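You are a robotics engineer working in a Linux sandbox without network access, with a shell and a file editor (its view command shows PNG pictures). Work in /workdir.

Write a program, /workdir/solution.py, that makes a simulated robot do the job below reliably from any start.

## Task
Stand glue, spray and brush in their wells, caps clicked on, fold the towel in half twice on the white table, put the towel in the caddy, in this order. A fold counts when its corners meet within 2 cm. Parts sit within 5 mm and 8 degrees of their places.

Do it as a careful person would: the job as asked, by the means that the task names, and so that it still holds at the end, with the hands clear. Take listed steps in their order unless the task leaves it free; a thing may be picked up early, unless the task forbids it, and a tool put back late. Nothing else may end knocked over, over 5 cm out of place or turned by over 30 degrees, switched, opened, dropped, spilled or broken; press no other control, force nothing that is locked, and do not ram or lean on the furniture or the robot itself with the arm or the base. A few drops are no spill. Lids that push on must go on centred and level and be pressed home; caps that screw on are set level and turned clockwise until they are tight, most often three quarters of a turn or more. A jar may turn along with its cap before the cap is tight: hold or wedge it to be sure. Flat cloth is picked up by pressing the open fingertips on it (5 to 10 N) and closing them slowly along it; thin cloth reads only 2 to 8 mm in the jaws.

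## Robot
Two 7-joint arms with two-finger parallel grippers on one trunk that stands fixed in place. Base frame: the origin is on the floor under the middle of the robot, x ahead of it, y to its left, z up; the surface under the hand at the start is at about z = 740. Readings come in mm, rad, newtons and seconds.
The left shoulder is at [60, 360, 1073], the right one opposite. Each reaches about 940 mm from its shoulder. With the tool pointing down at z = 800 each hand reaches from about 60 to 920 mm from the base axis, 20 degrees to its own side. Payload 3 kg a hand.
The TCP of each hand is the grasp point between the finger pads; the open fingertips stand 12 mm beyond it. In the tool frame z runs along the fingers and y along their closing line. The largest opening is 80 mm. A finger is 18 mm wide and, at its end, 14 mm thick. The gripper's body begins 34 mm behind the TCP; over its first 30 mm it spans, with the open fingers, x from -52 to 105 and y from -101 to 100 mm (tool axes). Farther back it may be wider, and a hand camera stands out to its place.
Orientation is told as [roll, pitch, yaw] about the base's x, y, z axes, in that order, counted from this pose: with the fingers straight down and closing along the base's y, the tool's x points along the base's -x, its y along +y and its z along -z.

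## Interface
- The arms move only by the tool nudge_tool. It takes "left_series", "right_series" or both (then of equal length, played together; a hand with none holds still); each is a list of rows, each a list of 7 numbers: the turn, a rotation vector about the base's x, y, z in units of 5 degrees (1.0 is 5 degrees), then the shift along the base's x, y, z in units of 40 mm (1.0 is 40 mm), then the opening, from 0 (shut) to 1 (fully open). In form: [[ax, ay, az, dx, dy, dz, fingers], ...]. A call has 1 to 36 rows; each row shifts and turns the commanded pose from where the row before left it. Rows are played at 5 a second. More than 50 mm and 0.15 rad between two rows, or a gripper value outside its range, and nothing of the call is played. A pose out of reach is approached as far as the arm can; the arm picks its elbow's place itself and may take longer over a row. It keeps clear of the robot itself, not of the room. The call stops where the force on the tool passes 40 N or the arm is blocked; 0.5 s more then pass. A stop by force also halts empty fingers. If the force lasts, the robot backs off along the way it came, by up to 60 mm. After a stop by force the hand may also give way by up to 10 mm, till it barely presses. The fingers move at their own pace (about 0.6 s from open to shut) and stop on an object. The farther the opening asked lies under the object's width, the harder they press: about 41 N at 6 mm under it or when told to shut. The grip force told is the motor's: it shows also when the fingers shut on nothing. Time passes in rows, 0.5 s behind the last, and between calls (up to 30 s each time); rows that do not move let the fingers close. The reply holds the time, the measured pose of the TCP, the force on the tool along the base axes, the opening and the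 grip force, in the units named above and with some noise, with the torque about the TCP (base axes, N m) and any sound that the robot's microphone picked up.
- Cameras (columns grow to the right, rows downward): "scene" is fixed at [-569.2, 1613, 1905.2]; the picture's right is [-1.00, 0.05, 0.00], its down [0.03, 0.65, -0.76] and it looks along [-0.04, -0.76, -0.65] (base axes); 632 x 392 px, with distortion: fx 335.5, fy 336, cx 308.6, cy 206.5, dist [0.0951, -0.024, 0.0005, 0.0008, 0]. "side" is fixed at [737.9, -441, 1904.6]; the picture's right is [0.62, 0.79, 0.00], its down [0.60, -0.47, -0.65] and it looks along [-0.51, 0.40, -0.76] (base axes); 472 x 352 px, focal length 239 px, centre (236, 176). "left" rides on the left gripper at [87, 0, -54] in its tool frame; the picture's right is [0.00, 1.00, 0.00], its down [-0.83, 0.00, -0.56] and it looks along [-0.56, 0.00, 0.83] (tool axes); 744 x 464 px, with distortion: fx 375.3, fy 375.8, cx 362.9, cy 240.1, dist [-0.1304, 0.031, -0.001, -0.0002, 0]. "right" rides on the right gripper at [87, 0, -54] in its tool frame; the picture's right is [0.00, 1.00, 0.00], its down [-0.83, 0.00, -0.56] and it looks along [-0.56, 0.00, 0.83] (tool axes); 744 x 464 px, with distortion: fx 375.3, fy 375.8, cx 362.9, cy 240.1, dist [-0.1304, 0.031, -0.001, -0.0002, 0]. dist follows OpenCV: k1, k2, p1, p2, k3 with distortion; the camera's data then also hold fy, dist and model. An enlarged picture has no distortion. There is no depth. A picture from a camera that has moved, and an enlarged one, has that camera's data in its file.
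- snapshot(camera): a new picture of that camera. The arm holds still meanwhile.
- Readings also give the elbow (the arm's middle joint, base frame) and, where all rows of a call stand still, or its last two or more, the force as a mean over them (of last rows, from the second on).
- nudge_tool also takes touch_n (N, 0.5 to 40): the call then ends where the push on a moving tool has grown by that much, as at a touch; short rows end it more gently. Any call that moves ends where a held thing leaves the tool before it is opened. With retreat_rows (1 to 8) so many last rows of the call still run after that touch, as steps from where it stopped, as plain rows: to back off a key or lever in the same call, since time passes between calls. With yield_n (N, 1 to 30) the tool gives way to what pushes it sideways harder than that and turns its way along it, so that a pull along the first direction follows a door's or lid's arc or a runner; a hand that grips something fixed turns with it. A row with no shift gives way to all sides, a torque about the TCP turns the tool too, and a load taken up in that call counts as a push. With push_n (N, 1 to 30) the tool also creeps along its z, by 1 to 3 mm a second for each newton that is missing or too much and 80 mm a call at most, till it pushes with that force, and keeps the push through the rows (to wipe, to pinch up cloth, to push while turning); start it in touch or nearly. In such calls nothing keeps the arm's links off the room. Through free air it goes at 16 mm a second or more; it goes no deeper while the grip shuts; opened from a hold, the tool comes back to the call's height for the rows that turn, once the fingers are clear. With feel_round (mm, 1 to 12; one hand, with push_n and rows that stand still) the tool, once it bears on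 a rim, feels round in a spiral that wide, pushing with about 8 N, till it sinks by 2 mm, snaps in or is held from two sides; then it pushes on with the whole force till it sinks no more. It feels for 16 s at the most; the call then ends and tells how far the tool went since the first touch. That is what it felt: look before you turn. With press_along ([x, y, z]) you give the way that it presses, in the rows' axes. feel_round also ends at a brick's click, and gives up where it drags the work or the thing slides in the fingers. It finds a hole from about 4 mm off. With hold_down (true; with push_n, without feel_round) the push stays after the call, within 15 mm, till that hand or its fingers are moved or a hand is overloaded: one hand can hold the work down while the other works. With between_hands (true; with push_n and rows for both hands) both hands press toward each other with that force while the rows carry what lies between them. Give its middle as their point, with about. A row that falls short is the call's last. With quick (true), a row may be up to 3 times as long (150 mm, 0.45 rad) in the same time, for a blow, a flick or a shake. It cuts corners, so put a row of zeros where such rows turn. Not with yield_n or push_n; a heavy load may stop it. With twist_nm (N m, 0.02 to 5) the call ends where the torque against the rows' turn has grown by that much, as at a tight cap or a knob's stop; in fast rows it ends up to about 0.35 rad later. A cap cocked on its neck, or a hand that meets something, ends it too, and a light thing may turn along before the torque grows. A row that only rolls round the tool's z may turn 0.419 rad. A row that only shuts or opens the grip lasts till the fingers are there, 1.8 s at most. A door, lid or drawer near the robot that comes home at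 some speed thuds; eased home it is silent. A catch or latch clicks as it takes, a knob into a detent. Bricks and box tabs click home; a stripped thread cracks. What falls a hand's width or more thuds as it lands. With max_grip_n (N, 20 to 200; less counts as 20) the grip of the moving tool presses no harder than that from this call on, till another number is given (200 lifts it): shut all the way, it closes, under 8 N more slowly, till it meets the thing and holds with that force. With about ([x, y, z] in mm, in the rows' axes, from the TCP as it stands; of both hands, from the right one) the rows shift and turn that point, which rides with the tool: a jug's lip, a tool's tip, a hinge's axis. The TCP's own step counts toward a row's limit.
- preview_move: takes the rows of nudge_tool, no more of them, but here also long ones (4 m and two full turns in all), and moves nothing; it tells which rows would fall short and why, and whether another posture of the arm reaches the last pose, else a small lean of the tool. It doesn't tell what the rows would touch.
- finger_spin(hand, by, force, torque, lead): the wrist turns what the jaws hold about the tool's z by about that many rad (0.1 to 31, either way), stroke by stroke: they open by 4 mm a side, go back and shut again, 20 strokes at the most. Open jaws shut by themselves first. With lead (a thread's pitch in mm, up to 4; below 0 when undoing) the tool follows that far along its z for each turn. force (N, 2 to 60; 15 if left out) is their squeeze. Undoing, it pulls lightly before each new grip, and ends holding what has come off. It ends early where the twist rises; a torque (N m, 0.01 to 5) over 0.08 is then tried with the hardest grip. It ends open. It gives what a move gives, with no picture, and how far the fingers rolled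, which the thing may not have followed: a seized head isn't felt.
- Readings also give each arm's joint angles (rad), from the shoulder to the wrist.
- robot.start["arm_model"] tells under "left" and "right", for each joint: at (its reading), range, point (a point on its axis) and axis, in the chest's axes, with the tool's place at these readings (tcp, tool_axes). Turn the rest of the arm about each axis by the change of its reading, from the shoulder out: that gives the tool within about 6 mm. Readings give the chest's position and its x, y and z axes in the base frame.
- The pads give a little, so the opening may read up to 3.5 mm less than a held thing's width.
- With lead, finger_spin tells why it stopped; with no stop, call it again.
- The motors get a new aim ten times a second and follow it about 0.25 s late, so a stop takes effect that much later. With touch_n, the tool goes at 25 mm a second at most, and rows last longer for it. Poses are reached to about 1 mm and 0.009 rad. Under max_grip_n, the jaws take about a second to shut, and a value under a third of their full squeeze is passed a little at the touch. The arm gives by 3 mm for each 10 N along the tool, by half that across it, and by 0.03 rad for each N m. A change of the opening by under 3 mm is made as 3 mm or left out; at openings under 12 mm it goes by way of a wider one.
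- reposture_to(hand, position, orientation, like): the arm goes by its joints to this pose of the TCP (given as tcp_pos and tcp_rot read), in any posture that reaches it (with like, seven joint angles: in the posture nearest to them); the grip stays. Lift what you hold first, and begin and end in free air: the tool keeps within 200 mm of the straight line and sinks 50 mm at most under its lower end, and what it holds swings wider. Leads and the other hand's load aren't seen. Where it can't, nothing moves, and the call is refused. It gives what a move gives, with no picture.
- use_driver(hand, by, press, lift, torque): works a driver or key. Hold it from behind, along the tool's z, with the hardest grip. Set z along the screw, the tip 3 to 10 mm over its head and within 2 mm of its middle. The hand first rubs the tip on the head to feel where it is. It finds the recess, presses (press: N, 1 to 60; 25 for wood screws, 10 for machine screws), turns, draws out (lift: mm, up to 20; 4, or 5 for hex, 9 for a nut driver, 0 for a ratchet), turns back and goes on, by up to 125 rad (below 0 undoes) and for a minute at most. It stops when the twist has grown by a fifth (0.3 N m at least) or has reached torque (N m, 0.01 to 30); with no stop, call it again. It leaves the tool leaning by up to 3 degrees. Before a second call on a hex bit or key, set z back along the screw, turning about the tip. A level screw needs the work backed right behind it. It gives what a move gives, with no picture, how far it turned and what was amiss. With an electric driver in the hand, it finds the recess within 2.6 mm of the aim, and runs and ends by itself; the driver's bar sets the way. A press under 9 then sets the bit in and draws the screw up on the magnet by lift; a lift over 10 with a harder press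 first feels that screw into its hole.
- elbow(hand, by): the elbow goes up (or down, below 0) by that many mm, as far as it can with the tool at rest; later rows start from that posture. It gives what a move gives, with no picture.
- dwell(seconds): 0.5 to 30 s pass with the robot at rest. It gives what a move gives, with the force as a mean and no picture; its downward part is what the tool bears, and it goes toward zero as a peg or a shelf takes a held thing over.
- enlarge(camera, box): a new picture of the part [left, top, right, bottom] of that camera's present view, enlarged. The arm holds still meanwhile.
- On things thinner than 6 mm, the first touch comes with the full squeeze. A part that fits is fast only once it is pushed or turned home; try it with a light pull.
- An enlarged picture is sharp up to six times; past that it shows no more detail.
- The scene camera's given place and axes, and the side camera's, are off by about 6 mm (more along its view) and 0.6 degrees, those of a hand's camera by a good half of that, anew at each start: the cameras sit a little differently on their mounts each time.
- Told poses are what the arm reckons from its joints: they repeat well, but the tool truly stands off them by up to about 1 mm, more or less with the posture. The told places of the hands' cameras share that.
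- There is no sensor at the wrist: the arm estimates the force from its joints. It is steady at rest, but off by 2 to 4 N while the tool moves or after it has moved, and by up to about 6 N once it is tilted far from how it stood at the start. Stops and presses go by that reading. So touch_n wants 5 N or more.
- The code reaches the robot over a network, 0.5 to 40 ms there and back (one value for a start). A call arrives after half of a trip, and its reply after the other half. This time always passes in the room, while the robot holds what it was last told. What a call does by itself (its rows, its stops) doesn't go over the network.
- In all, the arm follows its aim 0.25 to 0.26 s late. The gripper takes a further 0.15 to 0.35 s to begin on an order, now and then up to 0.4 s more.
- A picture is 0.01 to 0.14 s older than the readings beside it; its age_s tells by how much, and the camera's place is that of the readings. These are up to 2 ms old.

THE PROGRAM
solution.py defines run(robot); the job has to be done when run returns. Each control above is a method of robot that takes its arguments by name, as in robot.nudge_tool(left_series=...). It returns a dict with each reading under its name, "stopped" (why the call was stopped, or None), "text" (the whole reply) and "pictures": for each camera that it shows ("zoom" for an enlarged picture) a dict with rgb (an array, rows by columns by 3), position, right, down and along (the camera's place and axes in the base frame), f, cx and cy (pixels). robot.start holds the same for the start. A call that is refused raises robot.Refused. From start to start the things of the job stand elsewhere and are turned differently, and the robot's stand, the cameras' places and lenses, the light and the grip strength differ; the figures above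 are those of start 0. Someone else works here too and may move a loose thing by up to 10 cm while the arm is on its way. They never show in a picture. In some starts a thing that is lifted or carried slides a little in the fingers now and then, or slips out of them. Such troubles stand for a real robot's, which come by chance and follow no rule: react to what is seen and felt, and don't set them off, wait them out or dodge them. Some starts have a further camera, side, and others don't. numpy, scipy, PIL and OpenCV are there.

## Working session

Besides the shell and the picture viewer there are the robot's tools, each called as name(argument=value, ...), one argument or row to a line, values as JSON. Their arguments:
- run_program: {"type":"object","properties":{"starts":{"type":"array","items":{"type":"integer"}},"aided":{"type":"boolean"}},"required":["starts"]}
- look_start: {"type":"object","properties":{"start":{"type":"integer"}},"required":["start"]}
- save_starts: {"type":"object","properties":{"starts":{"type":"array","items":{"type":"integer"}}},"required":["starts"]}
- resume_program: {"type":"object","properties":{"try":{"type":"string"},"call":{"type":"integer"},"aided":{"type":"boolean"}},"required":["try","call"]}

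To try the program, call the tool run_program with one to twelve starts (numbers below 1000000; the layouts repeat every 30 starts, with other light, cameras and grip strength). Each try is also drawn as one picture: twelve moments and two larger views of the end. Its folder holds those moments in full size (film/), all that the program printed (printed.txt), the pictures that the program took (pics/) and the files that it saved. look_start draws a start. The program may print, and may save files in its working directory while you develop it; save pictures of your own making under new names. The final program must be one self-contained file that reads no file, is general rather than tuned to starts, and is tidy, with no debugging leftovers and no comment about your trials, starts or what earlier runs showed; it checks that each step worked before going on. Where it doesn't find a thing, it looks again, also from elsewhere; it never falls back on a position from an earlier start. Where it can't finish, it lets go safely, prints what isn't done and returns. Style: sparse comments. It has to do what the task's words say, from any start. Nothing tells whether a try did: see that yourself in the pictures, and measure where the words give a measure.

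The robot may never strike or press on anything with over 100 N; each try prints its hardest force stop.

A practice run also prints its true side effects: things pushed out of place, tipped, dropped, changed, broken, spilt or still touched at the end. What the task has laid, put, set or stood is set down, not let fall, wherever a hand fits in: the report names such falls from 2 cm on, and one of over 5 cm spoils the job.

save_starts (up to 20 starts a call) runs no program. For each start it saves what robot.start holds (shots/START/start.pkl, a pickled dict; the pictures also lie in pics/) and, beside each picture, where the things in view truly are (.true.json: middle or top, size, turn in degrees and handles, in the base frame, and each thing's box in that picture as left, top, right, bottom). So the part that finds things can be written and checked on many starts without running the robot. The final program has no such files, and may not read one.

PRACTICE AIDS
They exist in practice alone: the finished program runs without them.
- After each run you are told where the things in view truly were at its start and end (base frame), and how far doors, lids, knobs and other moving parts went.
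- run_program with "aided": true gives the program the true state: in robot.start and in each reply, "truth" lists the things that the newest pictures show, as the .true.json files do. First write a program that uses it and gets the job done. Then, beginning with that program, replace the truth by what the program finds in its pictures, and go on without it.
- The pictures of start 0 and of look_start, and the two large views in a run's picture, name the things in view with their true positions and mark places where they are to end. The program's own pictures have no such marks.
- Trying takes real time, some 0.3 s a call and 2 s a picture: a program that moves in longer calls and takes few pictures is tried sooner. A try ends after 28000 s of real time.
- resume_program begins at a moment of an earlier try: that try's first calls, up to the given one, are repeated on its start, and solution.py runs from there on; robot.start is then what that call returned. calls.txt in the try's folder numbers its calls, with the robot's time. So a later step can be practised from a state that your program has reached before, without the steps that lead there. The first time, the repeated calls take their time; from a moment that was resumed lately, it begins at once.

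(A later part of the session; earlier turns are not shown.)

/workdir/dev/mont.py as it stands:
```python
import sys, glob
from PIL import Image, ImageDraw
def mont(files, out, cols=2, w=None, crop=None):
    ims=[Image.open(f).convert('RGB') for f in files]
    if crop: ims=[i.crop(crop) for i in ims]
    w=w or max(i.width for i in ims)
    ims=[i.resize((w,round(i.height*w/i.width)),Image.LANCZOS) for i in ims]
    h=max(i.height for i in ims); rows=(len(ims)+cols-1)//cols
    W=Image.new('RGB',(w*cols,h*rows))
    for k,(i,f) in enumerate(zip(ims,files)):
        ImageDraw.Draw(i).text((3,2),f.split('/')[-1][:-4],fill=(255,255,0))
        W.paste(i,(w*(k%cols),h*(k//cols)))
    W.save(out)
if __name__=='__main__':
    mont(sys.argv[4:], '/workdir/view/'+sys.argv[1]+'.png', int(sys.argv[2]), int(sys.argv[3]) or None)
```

View /workdir/view/a.png

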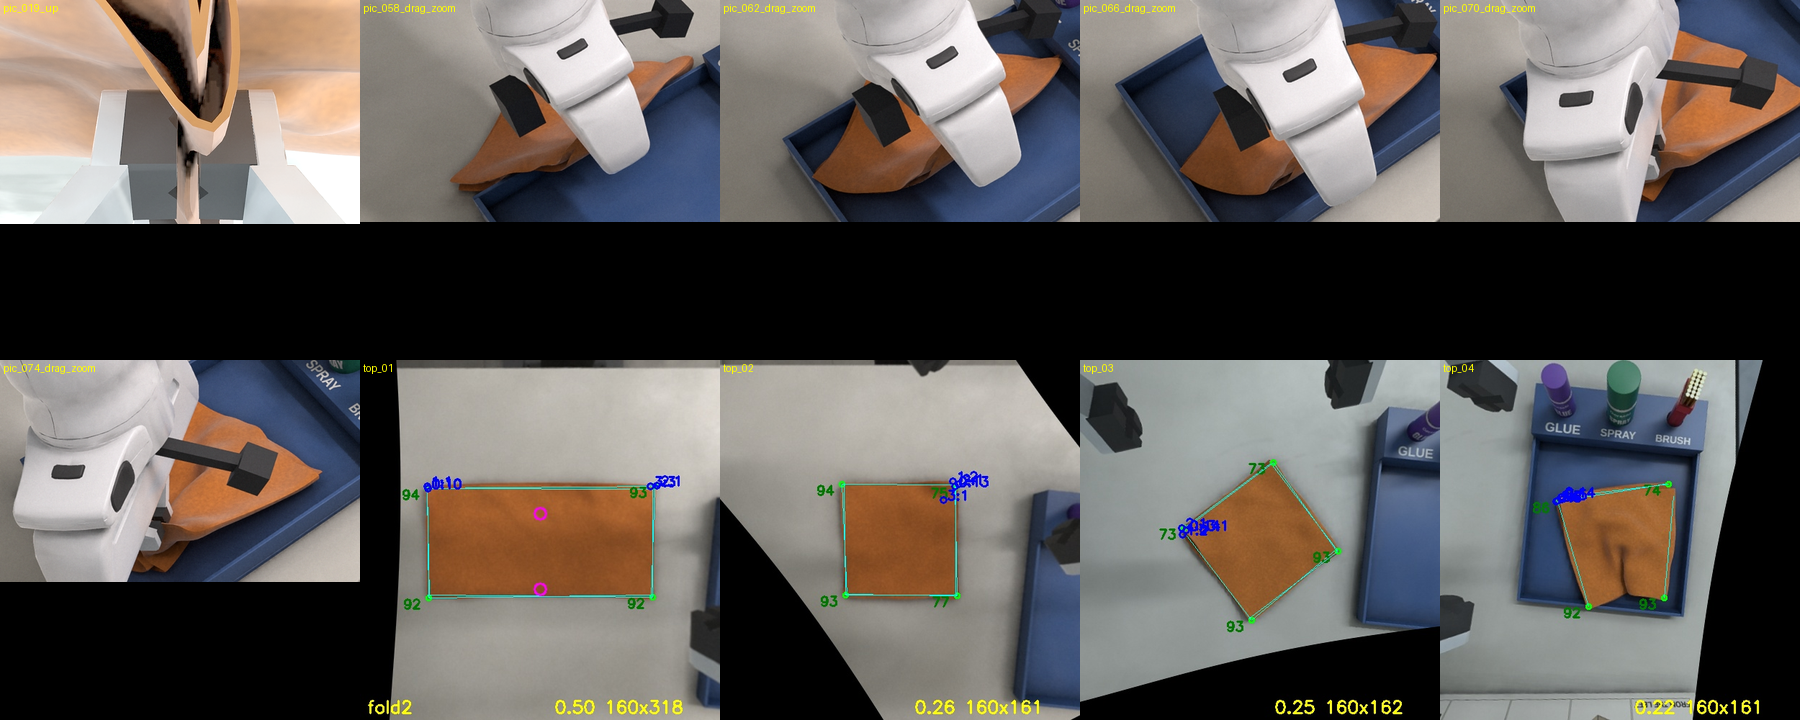

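```bash
cd /workdir && for s in 10 16 7; do grep "SHEET\|ACT\|TAUT" runs/088_start$s/log.txt | cut -c1-80 | sed 's/None.*//; s/stopped.*//' | tr '\n' ';' | sed 's/SHEET/\nSHEET/g' | cut -c1-120; done; python3 dev/mont.py a 6 300 runs/088_start10/top_0[3-8].jpg runs/088_start16/top_0[2-7].jpg
```

```text
SHEET 1 area 0.17 [104. 220.] [ 415. -182.] [21.  7. 29. 56.];ACT two;TAUT 173 254 ;
SHEET 2 area 0.57 [280. 291.] [ 630. -188.] [122. 103.  33.   7.];ACT two;TAUT 186 192 ;
SHEET 3 area 0.94 [314. 319.] [ 555. -142.] [ 6.  2. 70. 11.];ACT two;TAUT 263 282 ;
SHEET 4 area 0.98 [315. 318.] [ 540. -175.] [ 4.  6.  3. 29.];ACT two;TAUT 249 257 ;
SHEET 5 area 0.99 [316. 317.] [ 545. -165.] [ 5.  2. 25.  4.];ACT two;TAUT 273 281 ;
SHEET 6 area 0.99 [317. 318.] [ 540. -177.] [ 3.  5.  3. 25.];ACT two;TAUT 253 258 ;
SHEET 7 area 0.98 [315. 317.] [ 546. -167.] [ 5.  5. 26.  4.];ACT two;TAUT 272 283 ;
SHEET 8 area 0.98 [316. 316.] [ 551. -183.] [23.  5. 12.  2.];ACT two;TAUT 254 266 ;

SHEET 1 area 0.20 [122. 228.] [ 446. -262.] [41. 14. 33. 53.];ACT two;TAUT 187 278 ;
SHEET 2 area 0.50 [203. 335.] [ 640. -246.] [ 70. 134.  36.  12.];ACT two;TAUT 267 286 ;
SHEET 3 area 0.82 [298. 314.] [ 575. -262.] [ 2. 11. 60. 10.];ACT two;TAUT 275 284 ;
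SHEET 4 area 0.98 [316. 317.] [ 543. -256.] [23.  7.  9.  3.];ACT two;TAUT 252 260 ;
SHEET 5 area 0.98 [316. 318.] [ 533. -220.] [13.  8. 25.  2.];ACT two;TAUT 271 283 ;
SHEET 6 area 0.98 [317. 317.] [ 535. -254.] [24.  4.  9.  7.];ACT two;TAUT 256 261 ;
SHEET 7 area 1.00 [316. 317.] [ 549. -231.] [ 3.  3. 11.  2.];ACT fold1;
SHEET 8 area 0.50 [160. 324.] [ 568. -247.] [7. 5. 3. 4.];

SHEET 1 area 0.22 [141. 210.] [ 480. -177.] [44. 34. 45. 47.];ACT two;TAUT 138 226 ;
SHEET 2 area 0.40 [234. 280.] [ 667. -192.] [  3.  61. 144.  26.];ACT two;TAUT 135 138 ;
SHEET 3 area 0.37 [220. 241.] [ 680. -197.] [  6.  15.  73. 119.];ACT two;TAUT 230 298 ;
SHEET 4 area 0.15 [116. 197.] [597. 140.] [41. 16. 75. 26.];ACT one;
SHEET 5 area 0.43 [180. 381.] [ 615. -172.] [160. 142.  37.  17.];ACT two;TAUT 213 260 ;
SHEET 6 area 0.38 [210. 324.] [ 646. -225.] [ 22.  21.  19. 139.];ACT two;TAUT 308 417 ;
SHEET 7 area 0.45 [220. 388.] [ 585. -206.] [203.  11.  10. 179.];ACT two;TAUT 217 247 ;
SHEET 8 area 0.99 [315. 322.] [ 555. -221.] [5. 6. 7. 9.];ACT fold1;
SHEET 9 area 0.51 [160. 322.] [ 568. -203.] [5. 4. 3. 6.];
```

View /workdir/view/a.png

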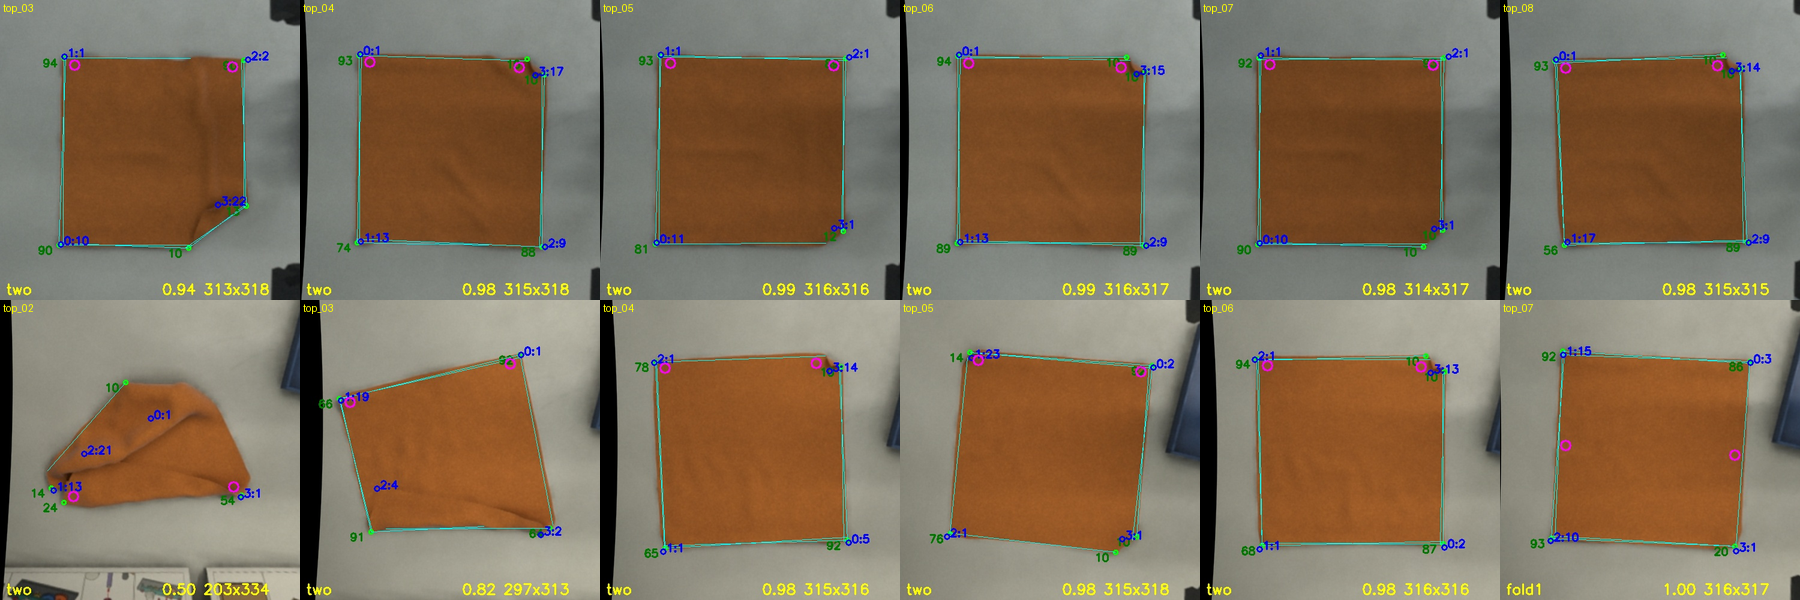

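```bash
cd /workdir; ls; ls src dev; wc -l src/*.py dev/dbg.py dev/tw2.py dev/hf.py; cat dev/mk.sh
```

```text
dev
pics
runs
shots
solution.py
src
start0
view
dev:
an33.py
an33b.py
base0.py
cal0.py
counter
dbg.py
e1.py
e10.py
e11.py
e12.py
e13.py
e14.py
e15.py
e16.py
e17.py
e18.py
e19.py
e2.py
e20.py
e21.py
e22.py
e23.py
e24.py
e25.py
e26.py
e27.py
e28.py
e29.py
e3.py
e30.py
e31.py
e32.py
e33.py
e34.py
e35.py
e36.py
e37.py
e38.py
e39.py
e4.py
e40.py
e40b.py
e41.py
e42.py
e43.py
e44.py
e45.py
e46.py
e47.py
e48.py
e49.py
e5.py
e50.py
e51.py
e52.py
e53.py
e6.py
e7.py
e8.py
e9.py
fit0.py
fit1.py
fit2.py
fit3.py
hf.py
last.sh
layout.py
layout2.py
lg.sh
lib.py
lint.py
mk.sh
mont.py
old
old_g_fold.py
rect.py
rl.sh
sl.sh
sm.py
t1.py
t2.py
t3.py
tips.py
tops.py
tops2.py
truth0.py
tw.py
tw2.py

src:
a_base.py
b_view.py
c_things.py
d_bench.py
e_stow.py
f_towel.py
g_fold.py
h_carry.py
   255 src/a_base.py
   155 src/b_view.py
   340 src/c_things.py
   124 src/d_bench.py
   408 src/e_stow.py
   342 src/f_towel.py
   104 src/g_fold.py
   170 src/h_carry.py
    55 dev/dbg.py
    72 dev/tw2.py
    46 dev/hf.py
  2071 total
#!/bin/bash
cd /workdir; cat src/*.py dev/dbg.py $(for n in "$@"; do echo dev/$n.py; done) > solution.py; python3 dev/lint.py solution.py
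```

```bash
cd /workdir; cat src/a_base.py src/b_view.py
```

```text
"""Stow glue, spray and brush in the caddy, fold the towel twice and lay it in the tray."""
import functools
import itertools
import math
import re

import cv2
import numpy as np
from scipy import ndimage
from scipy.optimize import least_squares
from scipy.spatial import cKDTree
from scipy.spatial.transform import Rotation

HANDS = ("left", "right")
SIDE = {"left": 1.0, "right": -1.0}
OTHER = {"left": "right", "right": "left"}
DOWN = np.diag([-1.0, 1.0, -1.0])
UP = np.array([0.0, 0.0, 1.0])
TABLE = 740.0
TIP = 12.0
FULL = 80.0
LENS = np.array([87.0, 0.0, -54.0])


class Failed(Exception):
    """A step that could not be brought about."""


# ---------------------------------------------------------------- geometry

def vec(*v):
    return np.array(v, float)


def norm(v):
    return float(np.linalg.norm(v))


def unit(v):
    return np.asarray(v, float) / max(norm(v), 1e-9)


def at(p, z):
    return vec(p[0], p[1], z)


def heading(v):
    return math.degrees(math.atan2(v[1], v[0]))


def toward(degrees):
    return vec(math.cos(math.radians(degrees)), math.sin(math.radians(degrees)), 0)


def wrap(degrees, period=360.0):
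    return (degrees + period / 2) % period - period / 2


def turn(axis, degrees):
    return Rotation.from_rotvec(unit(axis) * degrees, degrees=True).as_matrix()


def tool(yaw=0.0, tilt=0.0, roll=0.0):
    """Tool axes; a positive tilt swings the fingers toward the camera's side."""
    return Rotation.from_euler("xyz", [roll, tilt, yaw], degrees=True).as_matrix() @ DOWN


def twist(a, b):
    return Rotation.from_matrix(b @ a.T).as_rotvec()


def spun(rotvec):
    return Rotation.from_rotvec(rotvec).as_matrix()


def shoulder(h):
    return vec(60, 360 * SIDE[h], 1073)


def angles(h, p, axes):
    """Yaw, tilt and roll of a tool, the yaw counted within the range of that hand's wrist."""
    roll, tilt, yaw = Rotation.from_matrix(axes @ DOWN).as_euler("xyz", degrees=True)
    middle = heading(p - shoulder(h)) - 45 * SIDE[h]
    return vec(middle + wrap(yaw - middle), tilt, roll)


def stretch(h, p, axes):
    """How far the wrist has to be from the shoulder for this pose."""
    flange = p - 210 * axes[:, 2] - shoulder(h)
    along = flange @ axes[:, 2]
    return math.hypot(norm(flange - along * axes[:, 2]) - 88, along)


def within_reach(h, p, axes):
    middle = heading(p - shoulder(h)) - 45 * SIDE[h]
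    return 218 < stretch(h, p, axes) < 692 and abs(angles(h, p, axes)[0] - middle) < 155


def sweep(h, start, end, count=None):
    """Poses that lead from one pose to another the way round that the wrist allows."""
    a, b = angles(h, *start), angles(h, *end)
    count = count or max(1, math.ceil(max(abs(b - a)) / 40))
    return [(start[0] + f * (end[0] - start[0]), tool(*(a + f * (b - a)))) for f in np.linspace(0, 1, count + 1)[1:]]


def climb(score, start, steps, rounds):
    """Pattern search for the best score; the steps are halved after each round."""
    best, top = vec(*start), score(vec(*start))
    for moves in (np.diag(steps) / 2 ** k for k in range(rounds)):
        for _ in range(12):
            value, trial = max(((score(best + m), best + m) for m in (*moves, *-moves)), key=lambda t: t[0])
            if value <= top:
                break
            top, best = value, trial
    return best, top


# ---------------------------------------------------------------- motion

class Rig:
    """Absolute, straight moves on top of the robot's relative rows."""

    def __init__(self, robot):
        self.robot = robot
        self.read = robot.start
        self.aim, self.clicks = {}, 0
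        self.jaw = {h: min(FULL, self.width(h)) for h in HANDS}
        self.cameras = {}
        for h in HANDS:
            self.sync(h)

    def pos(self, h):
        return vec(*self.read[h + "_tcp_pos"])

    def axes(self, h):
        return Rotation.from_euler("xyz", self.read[h + "_tcp_rot"]).as_matrix() @ DOWN

    def pose(self, h):
        return self.pos(h), self.axes(h)

    def width(self, h):
        return float(self.read[h + "_gripper_width"])

    def force(self, h):
        return vec(*self.read[h + "_wrist_force"])

    def joints(self, h):
        return vec(*self.read[h + "_joint angles"])

    def sync(self, h):
        self.aim[h] = self.pose(h)

    def call(self, name, **args):
        reply = getattr(self.robot, name)(**args)
        if "left_tcp_pos" in reply:
            self.read = reply
        self.clicks += len(re.findall("heard:.*(?:snap|click)", reply["text"]))
        return reply

    def rows(self, legs, speed, spin):
        """Rows for legs of the form {hand: (position, axes, opening)}; None keeps a value."""
        hands = [h for h in HANDS if any(h in leg for leg in legs)]
        state = {h: (*self.aim[h], self.jaw[h]) for h in hands}
        rows = {h: [] for h in hands}
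        for leg in legs:
            count, goal = leg.get("rows", 1), {}
            for h in hands:
                wish = (*leg.get(h, ()), None, None, None)
                goal[h] = tuple(old if new is None else new for old, new in zip(state[h], wish))
                count = max(count, math.ceil(norm(goal[h][0] - state[h][0]) * 5 / leg.get("speed", speed) - 1e-6),
                            math.ceil(norm(twist(state[h][1], goal[h][1])) / spin - 1e-6))
            for h in hands:
                step = [*np.degrees(twist(state[h][1], goal[h][1])) / (5 * count),
                        *(goal[h][0] - state[h][0]) / (40 * count)]
                jaws = np.linspace(state[h][2], goal[h][2], count + 1)[1:] if leg.get("slow") else [goal[h][2]] * count
                rows[h] += [[*map(float, step), float(np.clip(j / FULL, 0, 1))] for j in jaws]
            state = goal
        return rows

    def play(self, legs, speed=230.0, spin=0.145, **options):
        """Runs the legs; returns why they were stopped, or None."""
        rows = self.rows(legs, speed, spin)
        total = len(next(iter(rows.values())))
        size = math.ceil(total / math.ceil(total / 36))
        for first in range(0, total, size):
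            part = {h: r[first:first + size] for h, r in rows.items()}
            reply = self.call("nudge_tool", **{h + "_series": r for h, r in part.items()}, **options)
            stop = reply["stopped"] or ("out of reach" if "hand out of reach" in reply["text"] else None)
            last = re.search(r"stopped in row (\d+)", reply["text"])
            for h, r in part.items():
                p, axes = self.aim[h]
                for row in r:
                    p = p + 40 * vec(*row[3:6])
                    axes = Rotation.from_rotvec(5 * vec(*row[:3]), degrees=True).as_matrix() @ axes
                self.aim[h] = (p, axes)
                self.jaw[h] = FULL * r[min(int(last[1]) if last else 36, len(r)) - 1][6]
                astray = norm(p - self.pos(h)) > 8 + 0.5 * norm(self.force(h))
                if astray and not stop and "push_n" not in options: log('NOTE desync', h, (p - self.pos(h)).round())  #D
                if stop or astray or "push_n" in options:
                    self.sync(h)
            if stop:
                return stop
        return None

    def move(self, h, p=None, axes=None, jaw=None, **options):
        return self.play([{h: (p, axes, jaw)}], **options)

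    def shift(self, h, by, **options):
        return self.move(h, self.aim[h][0] + by, **options)

    def grip(self, h, jaw, **options):
        self.play([{h: (None, None, jaw)}], **options)
        return self.width(h)

    def wait(self, seconds):
        self.call("dwell", seconds=seconds)

    def can(self, legs, stride=1e4):
        """Whether the arms could play the legs; short strides tell it more surely."""
        rows = self.rows(legs, 5 * stride, stride / 300)
        try:
            return "every row is in reach" in self.call("preview_move", **{h + "_series": r for h, r in rows.items()})["text"]
        except self.robot.Refused:
            return False

    def reaches(self, h, poses):
        return self.can([{h: pose} for pose in poses])

    def route(self, h, start, end, height):
        """Up to a height, across and down."""
        over = [(at(p, max(p[2], height)), axes) for p, axes in (start, end)]
        poses = [over[0], *sweep(h, *over), end]
        return [b for a, b in zip([start, *poses], poses) if norm(a[0] - b[0]) + norm(twist(a[1], b[1])) > 1e-4] or [end]

    def travel(self, h, p, axes, jaw=None, height=910.0, **options):
        legs = [{h: pose} for pose in self.route(h, self.aim[h], (p, axes), height)]
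        legs[min(1, len(legs) - 1)][h] += (jaw,)
        stop = self.play(legs, **options)
        if stop:
            self.shift(h, 30 * UP, speed=60)
            raise Failed(f"the {h} hand was stopped on its way: {stop}")

    def glide(self, poses):
        """Legs that take the hands to their poses together, each in a straight line."""
        return [dict(zip(poses, step)) for step in zip(*(sweep(h, self.aim[h], poses[h], 4) for h in poses))]

    def park(self, h):
        self.travel(h, vec(330, 560 * SIDE[h], 1020), tool(), FULL)

    def look(self, h):
        self.wait(0.5)
        view = View(self.call("snapshot", camera=h)["pictures"][h])
        if h not in self.cameras:
            self.cameras[h] = Camera(view, *self.pose(h))
        return self.cameras[h].placed(view, *self.pose(h), self.width(h))


# ---------------------------------------------------------------- pictures

class View:
    """A picture with its camera model."""

    def __init__(self, picture):
        self.rgb = np.ascontiguousarray(picture["rgb"][..., :3], dtype=np.uint8)
        self.eye = vec(*picture["position"])
        self.axes = Rotation.from_matrix(np.array([picture[k] for k in ("right", "down", "along")]).T).as_matrix()
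        self.lens = np.array([[picture["f"], 0, picture["cx"]], [0, picture.get("fy", picture["f"]), picture["cy"]], [0, 0, 1]])
        self.dist = vec(*picture.get("dist", [0] * 5))
        self.open = np.ones(self.rgb.shape[:2], bool)
        self.image = balanced(self.rgb)
        self.tones = tones(self.image)

    def project(self, points):
        q = (np.asarray(points, float) - self.eye) @ self.axes
        depth = np.maximum(q[..., 2], 1e-3)
        x, y = np.clip(q[..., 0] / depth, -2, 2), np.clip(q[..., 1] / depth, -2, 2)
        k1, k2, p1, p2, k3 = self.dist
        r = x * x + y * y
        gain = 1 + r * (k1 + r * (k2 + r * k3))
        u = x * gain + 2 * p1 * x * y + p2 * (r + 2 * x * x)
        v = y * gain + p1 * (r + 2 * y * y) + 2 * p2 * x * y
        return np.stack([self.lens[0, 0] * u + self.lens[0, 2], self.lens[1, 1] * v + self.lens[1, 2]], -1)

    def rays(self, pixels):
        pixels = np.asarray(pixels, float).reshape(-1, 1, 2)
        flat = cv2.undistortPointsIter(pixels, self.lens, self.dist, None, None, (cv2.TERM_CRITERIA_COUNT, 20, 0))
        return np.c_[flat.reshape(-1, 2), np.ones(len(flat))] @ self.axes.T

    def on_level(self, pixels, z):
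        rays = self.rays(pixels)
        return self.eye + rays * ((z - self.eye[2]) / rays[:, 2:])

    def sample(self, image, points, outside=0):
        uv = self.project(points).astype(np.float32)
        return cv2.remap(image, uv[..., 0], uv[..., 1], cv2.INTER_LINEAR, borderValue=outside)

    def edges(self, pixels, normals, reach, hidden=None, rising=False):
        """The sharpest edge near each pixel along its normal, and whether there is one."""
        steps = np.arange(-reach - 2, reach + 2.01, 0.25)
        grid = (pixels[:, None] + normals[:, None] * steps[:, None]).astype(np.float32)
        profile = cv2.remap(np.sqrt(self.image), grid[..., 0], grid[..., 1], cv2.INTER_CUBIC)
        slope = 4 * ndimage.gaussian_filter1d(profile, 3, axis=1, order=1)[:, 8:-8]
        sharp = slope.sum(2) / 3 ** 0.5 if rising else np.linalg.norm(slope, axis=2)
        best = sharp.argmax(1)
        clear = (self.open if hidden is None else self.open & ~hidden).astype(np.uint8)
        seen = cv2.remap(clear, grid[..., 0], grid[..., 1], cv2.INTER_NEAREST).all(1)
        found = seen & (best > 0) & (best < sharp.shape[1] - 1) & (sharp.max(1) > 0.025)
        return pixels + normals * steps[8:-8][best][:, None], found, seen


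class Camera:
    """A hand camera, whose true seat on the gripper is found from the outline of the open pads."""

    PADS = np.array([(6.7, s * (40 + d), 11.4, 0, -1) for s in (-1, 1) for d in (2, 3.5, 5, 6.5, 8)]
                    + [(x, s * 40, z, -s, 0) for s in (-1, 1)
                       for x, z in ((-4.4, 11.4), (-5.6, 10.9), (-6.5, 10.2), (-7.1, 9.2), (-7.6, 8.1))])
    SPREAD = vec(2.2, 2.2, 4.2, 0.0035, 0.0035, 0.0035)

    def __init__(self, view, p, axes):
        self.told, self.errors = ((view.eye - p) @ axes, axes.T @ view.axes), []

    def seat(self, view, error, p=np.zeros(3), axes=np.eye(3)):
        eye, own = self.told
        view.eye, view.axes = p + axes @ (eye + own @ error[:3]), axes @ own @ spun(error[3:])
        return view

    def calibrate(self, view):
        light, normals = np.log(view.image.max(2) + 0.05), self.PADS[:, 3:]

        def pads(q):
            return self.seat(view, q * self.SPREAD).project(self.PADS[:, :3])

        def contrast(q):
            inner, outer = (ndimage.map_coordinates(light, (pads(q) + d * normals).T[::-1], order=1) for d in (-5, 5))
            return np.minimum(outer - inner, 0.5).sum() - 0.5 * np.sum(inner > -0.7) - 0.05 * q @ q

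        q = max((0.8 * vec(*q, 0, 0, 0) for q in itertools.product(range(-5, 6), repeat=3)), key=contrast)
        for reach in (8, 4):
            edges, found, _ = view.edges(pads(q), normals, reach, rising=True)

            def misfit(z):
                return np.sum((pads(z) - edges) * normals, 1)[found]

            q = least_squares(lambda z: np.r_[2 * np.arcsinh(misfit(z)), z], q).x
        if np.sum(abs(misfit(q)) < 0.8) >= 18:
            self.errors.append(q * self.SPREAD)

    def placed(self, view, p, axes, opening):
        """The view from where the camera truly is, with the fingers masked."""
        if opening > FULL - 1 and len(self.errors) < 3:
            self.calibrate(view)
        self.seat(view, np.median(self.errors or [np.zeros(6)], axis=0), p, axes)
        half = max(opening / 2 - 2.5, 0)
        (left, v), (right, _) = view.project(p + np.array([[11, -half, 13], [11, half, 13]]) @ axes.T).astype(int)
        view.open[max(v - 4, 0):, :left + 1] = view.open[max(v - 4, 0):, right:] = False
        return view


class Chart:
    """A level grid on the table: rows run along x, columns along y."""

    def __init__(self, low, high, cell):
        self.low, self.cell = vec(*low[:2]), cell
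        self.x, self.y = np.meshgrid(np.arange(low[0], high[0], cell), np.arange(low[1], high[1], cell), indexing="ij")

    def points(self, z):
        return np.dstack([self.x, self.y, np.full(self.x.shape, z)])

    def place(self, contour):
        return self.low + self.cell * np.asarray(contour, float).reshape(-1, 2)[:, ::-1]

    def index(self, places):
        return np.round((np.asarray(places)[..., :2] - self.low) / self.cell).astype(int)


def balanced(rgb):
    """The picture with its bright, dull parts (the table) made neutral grey of level 1."""
    image = rgb.astype(np.float32)
    top, low = image.max(2), image.min(2)
    dull = (top - low < 0.3 * top) & (top < 250)
    if dull.sum() < 500:
        return image / 160
    bright = dull & (top >= np.percentile(top[dull], 55))
    return image / np.median(image[bright], axis=0)


def tones(image):
    """Masks of the colours that matter."""
    r, g, b = np.moveaxis(cv2.GaussianBlur(image, (0, 0), 0.7), -1, 0) + 0.01
    top, low = np.maximum.reduce([r, g, b]), np.minimum.reduce([r, g, b])
    return {
        "blue": (b > 1.45 * r) & (b > 1.2 * g) & (g > 1.1 * r),
        "purple": (r > 1.06 * g) & (b > np.where(top > 0.4, 1.2, 1.35) * g) & (b > 1.08 * r),
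        "green": (g > 1.5 * r) & (g > 0.95 * b) | (g > 1.17 * r) & (g > 1.1 * b),
        "red": (r > 1.9 * g) & (r > 1.6 * b) & (g < 1.2 * b),
        "yellow": (g > 1.3 * b) & (g > 0.55 * r) & (g < 1.1 * r),
        "orange": (b < 0.62 * r) & (g < 0.74 * r) & (g - b > 0.05 * r),
        "white": (low > 0.72 * top) & (top > 0.3),
    }


def blobs(mask, least):
    count, labels, stats, _ = cv2.connectedComponentsWithStats(mask.astype(np.uint8), connectivity=4)
    order = sorted(range(1, count), key=lambda k: -stats[k, cv2.CC_STAT_AREA])
    return [labels == k for k in order if stats[k, cv2.CC_STAT_AREA] >= least]


def outline(mask):
    contours, _ = cv2.findContours(mask.astype(np.uint8), cv2.RETR_EXTERNAL, cv2.CHAIN_APPROX_NONE)
    return max(contours, key=len).reshape(-1, 2)
```

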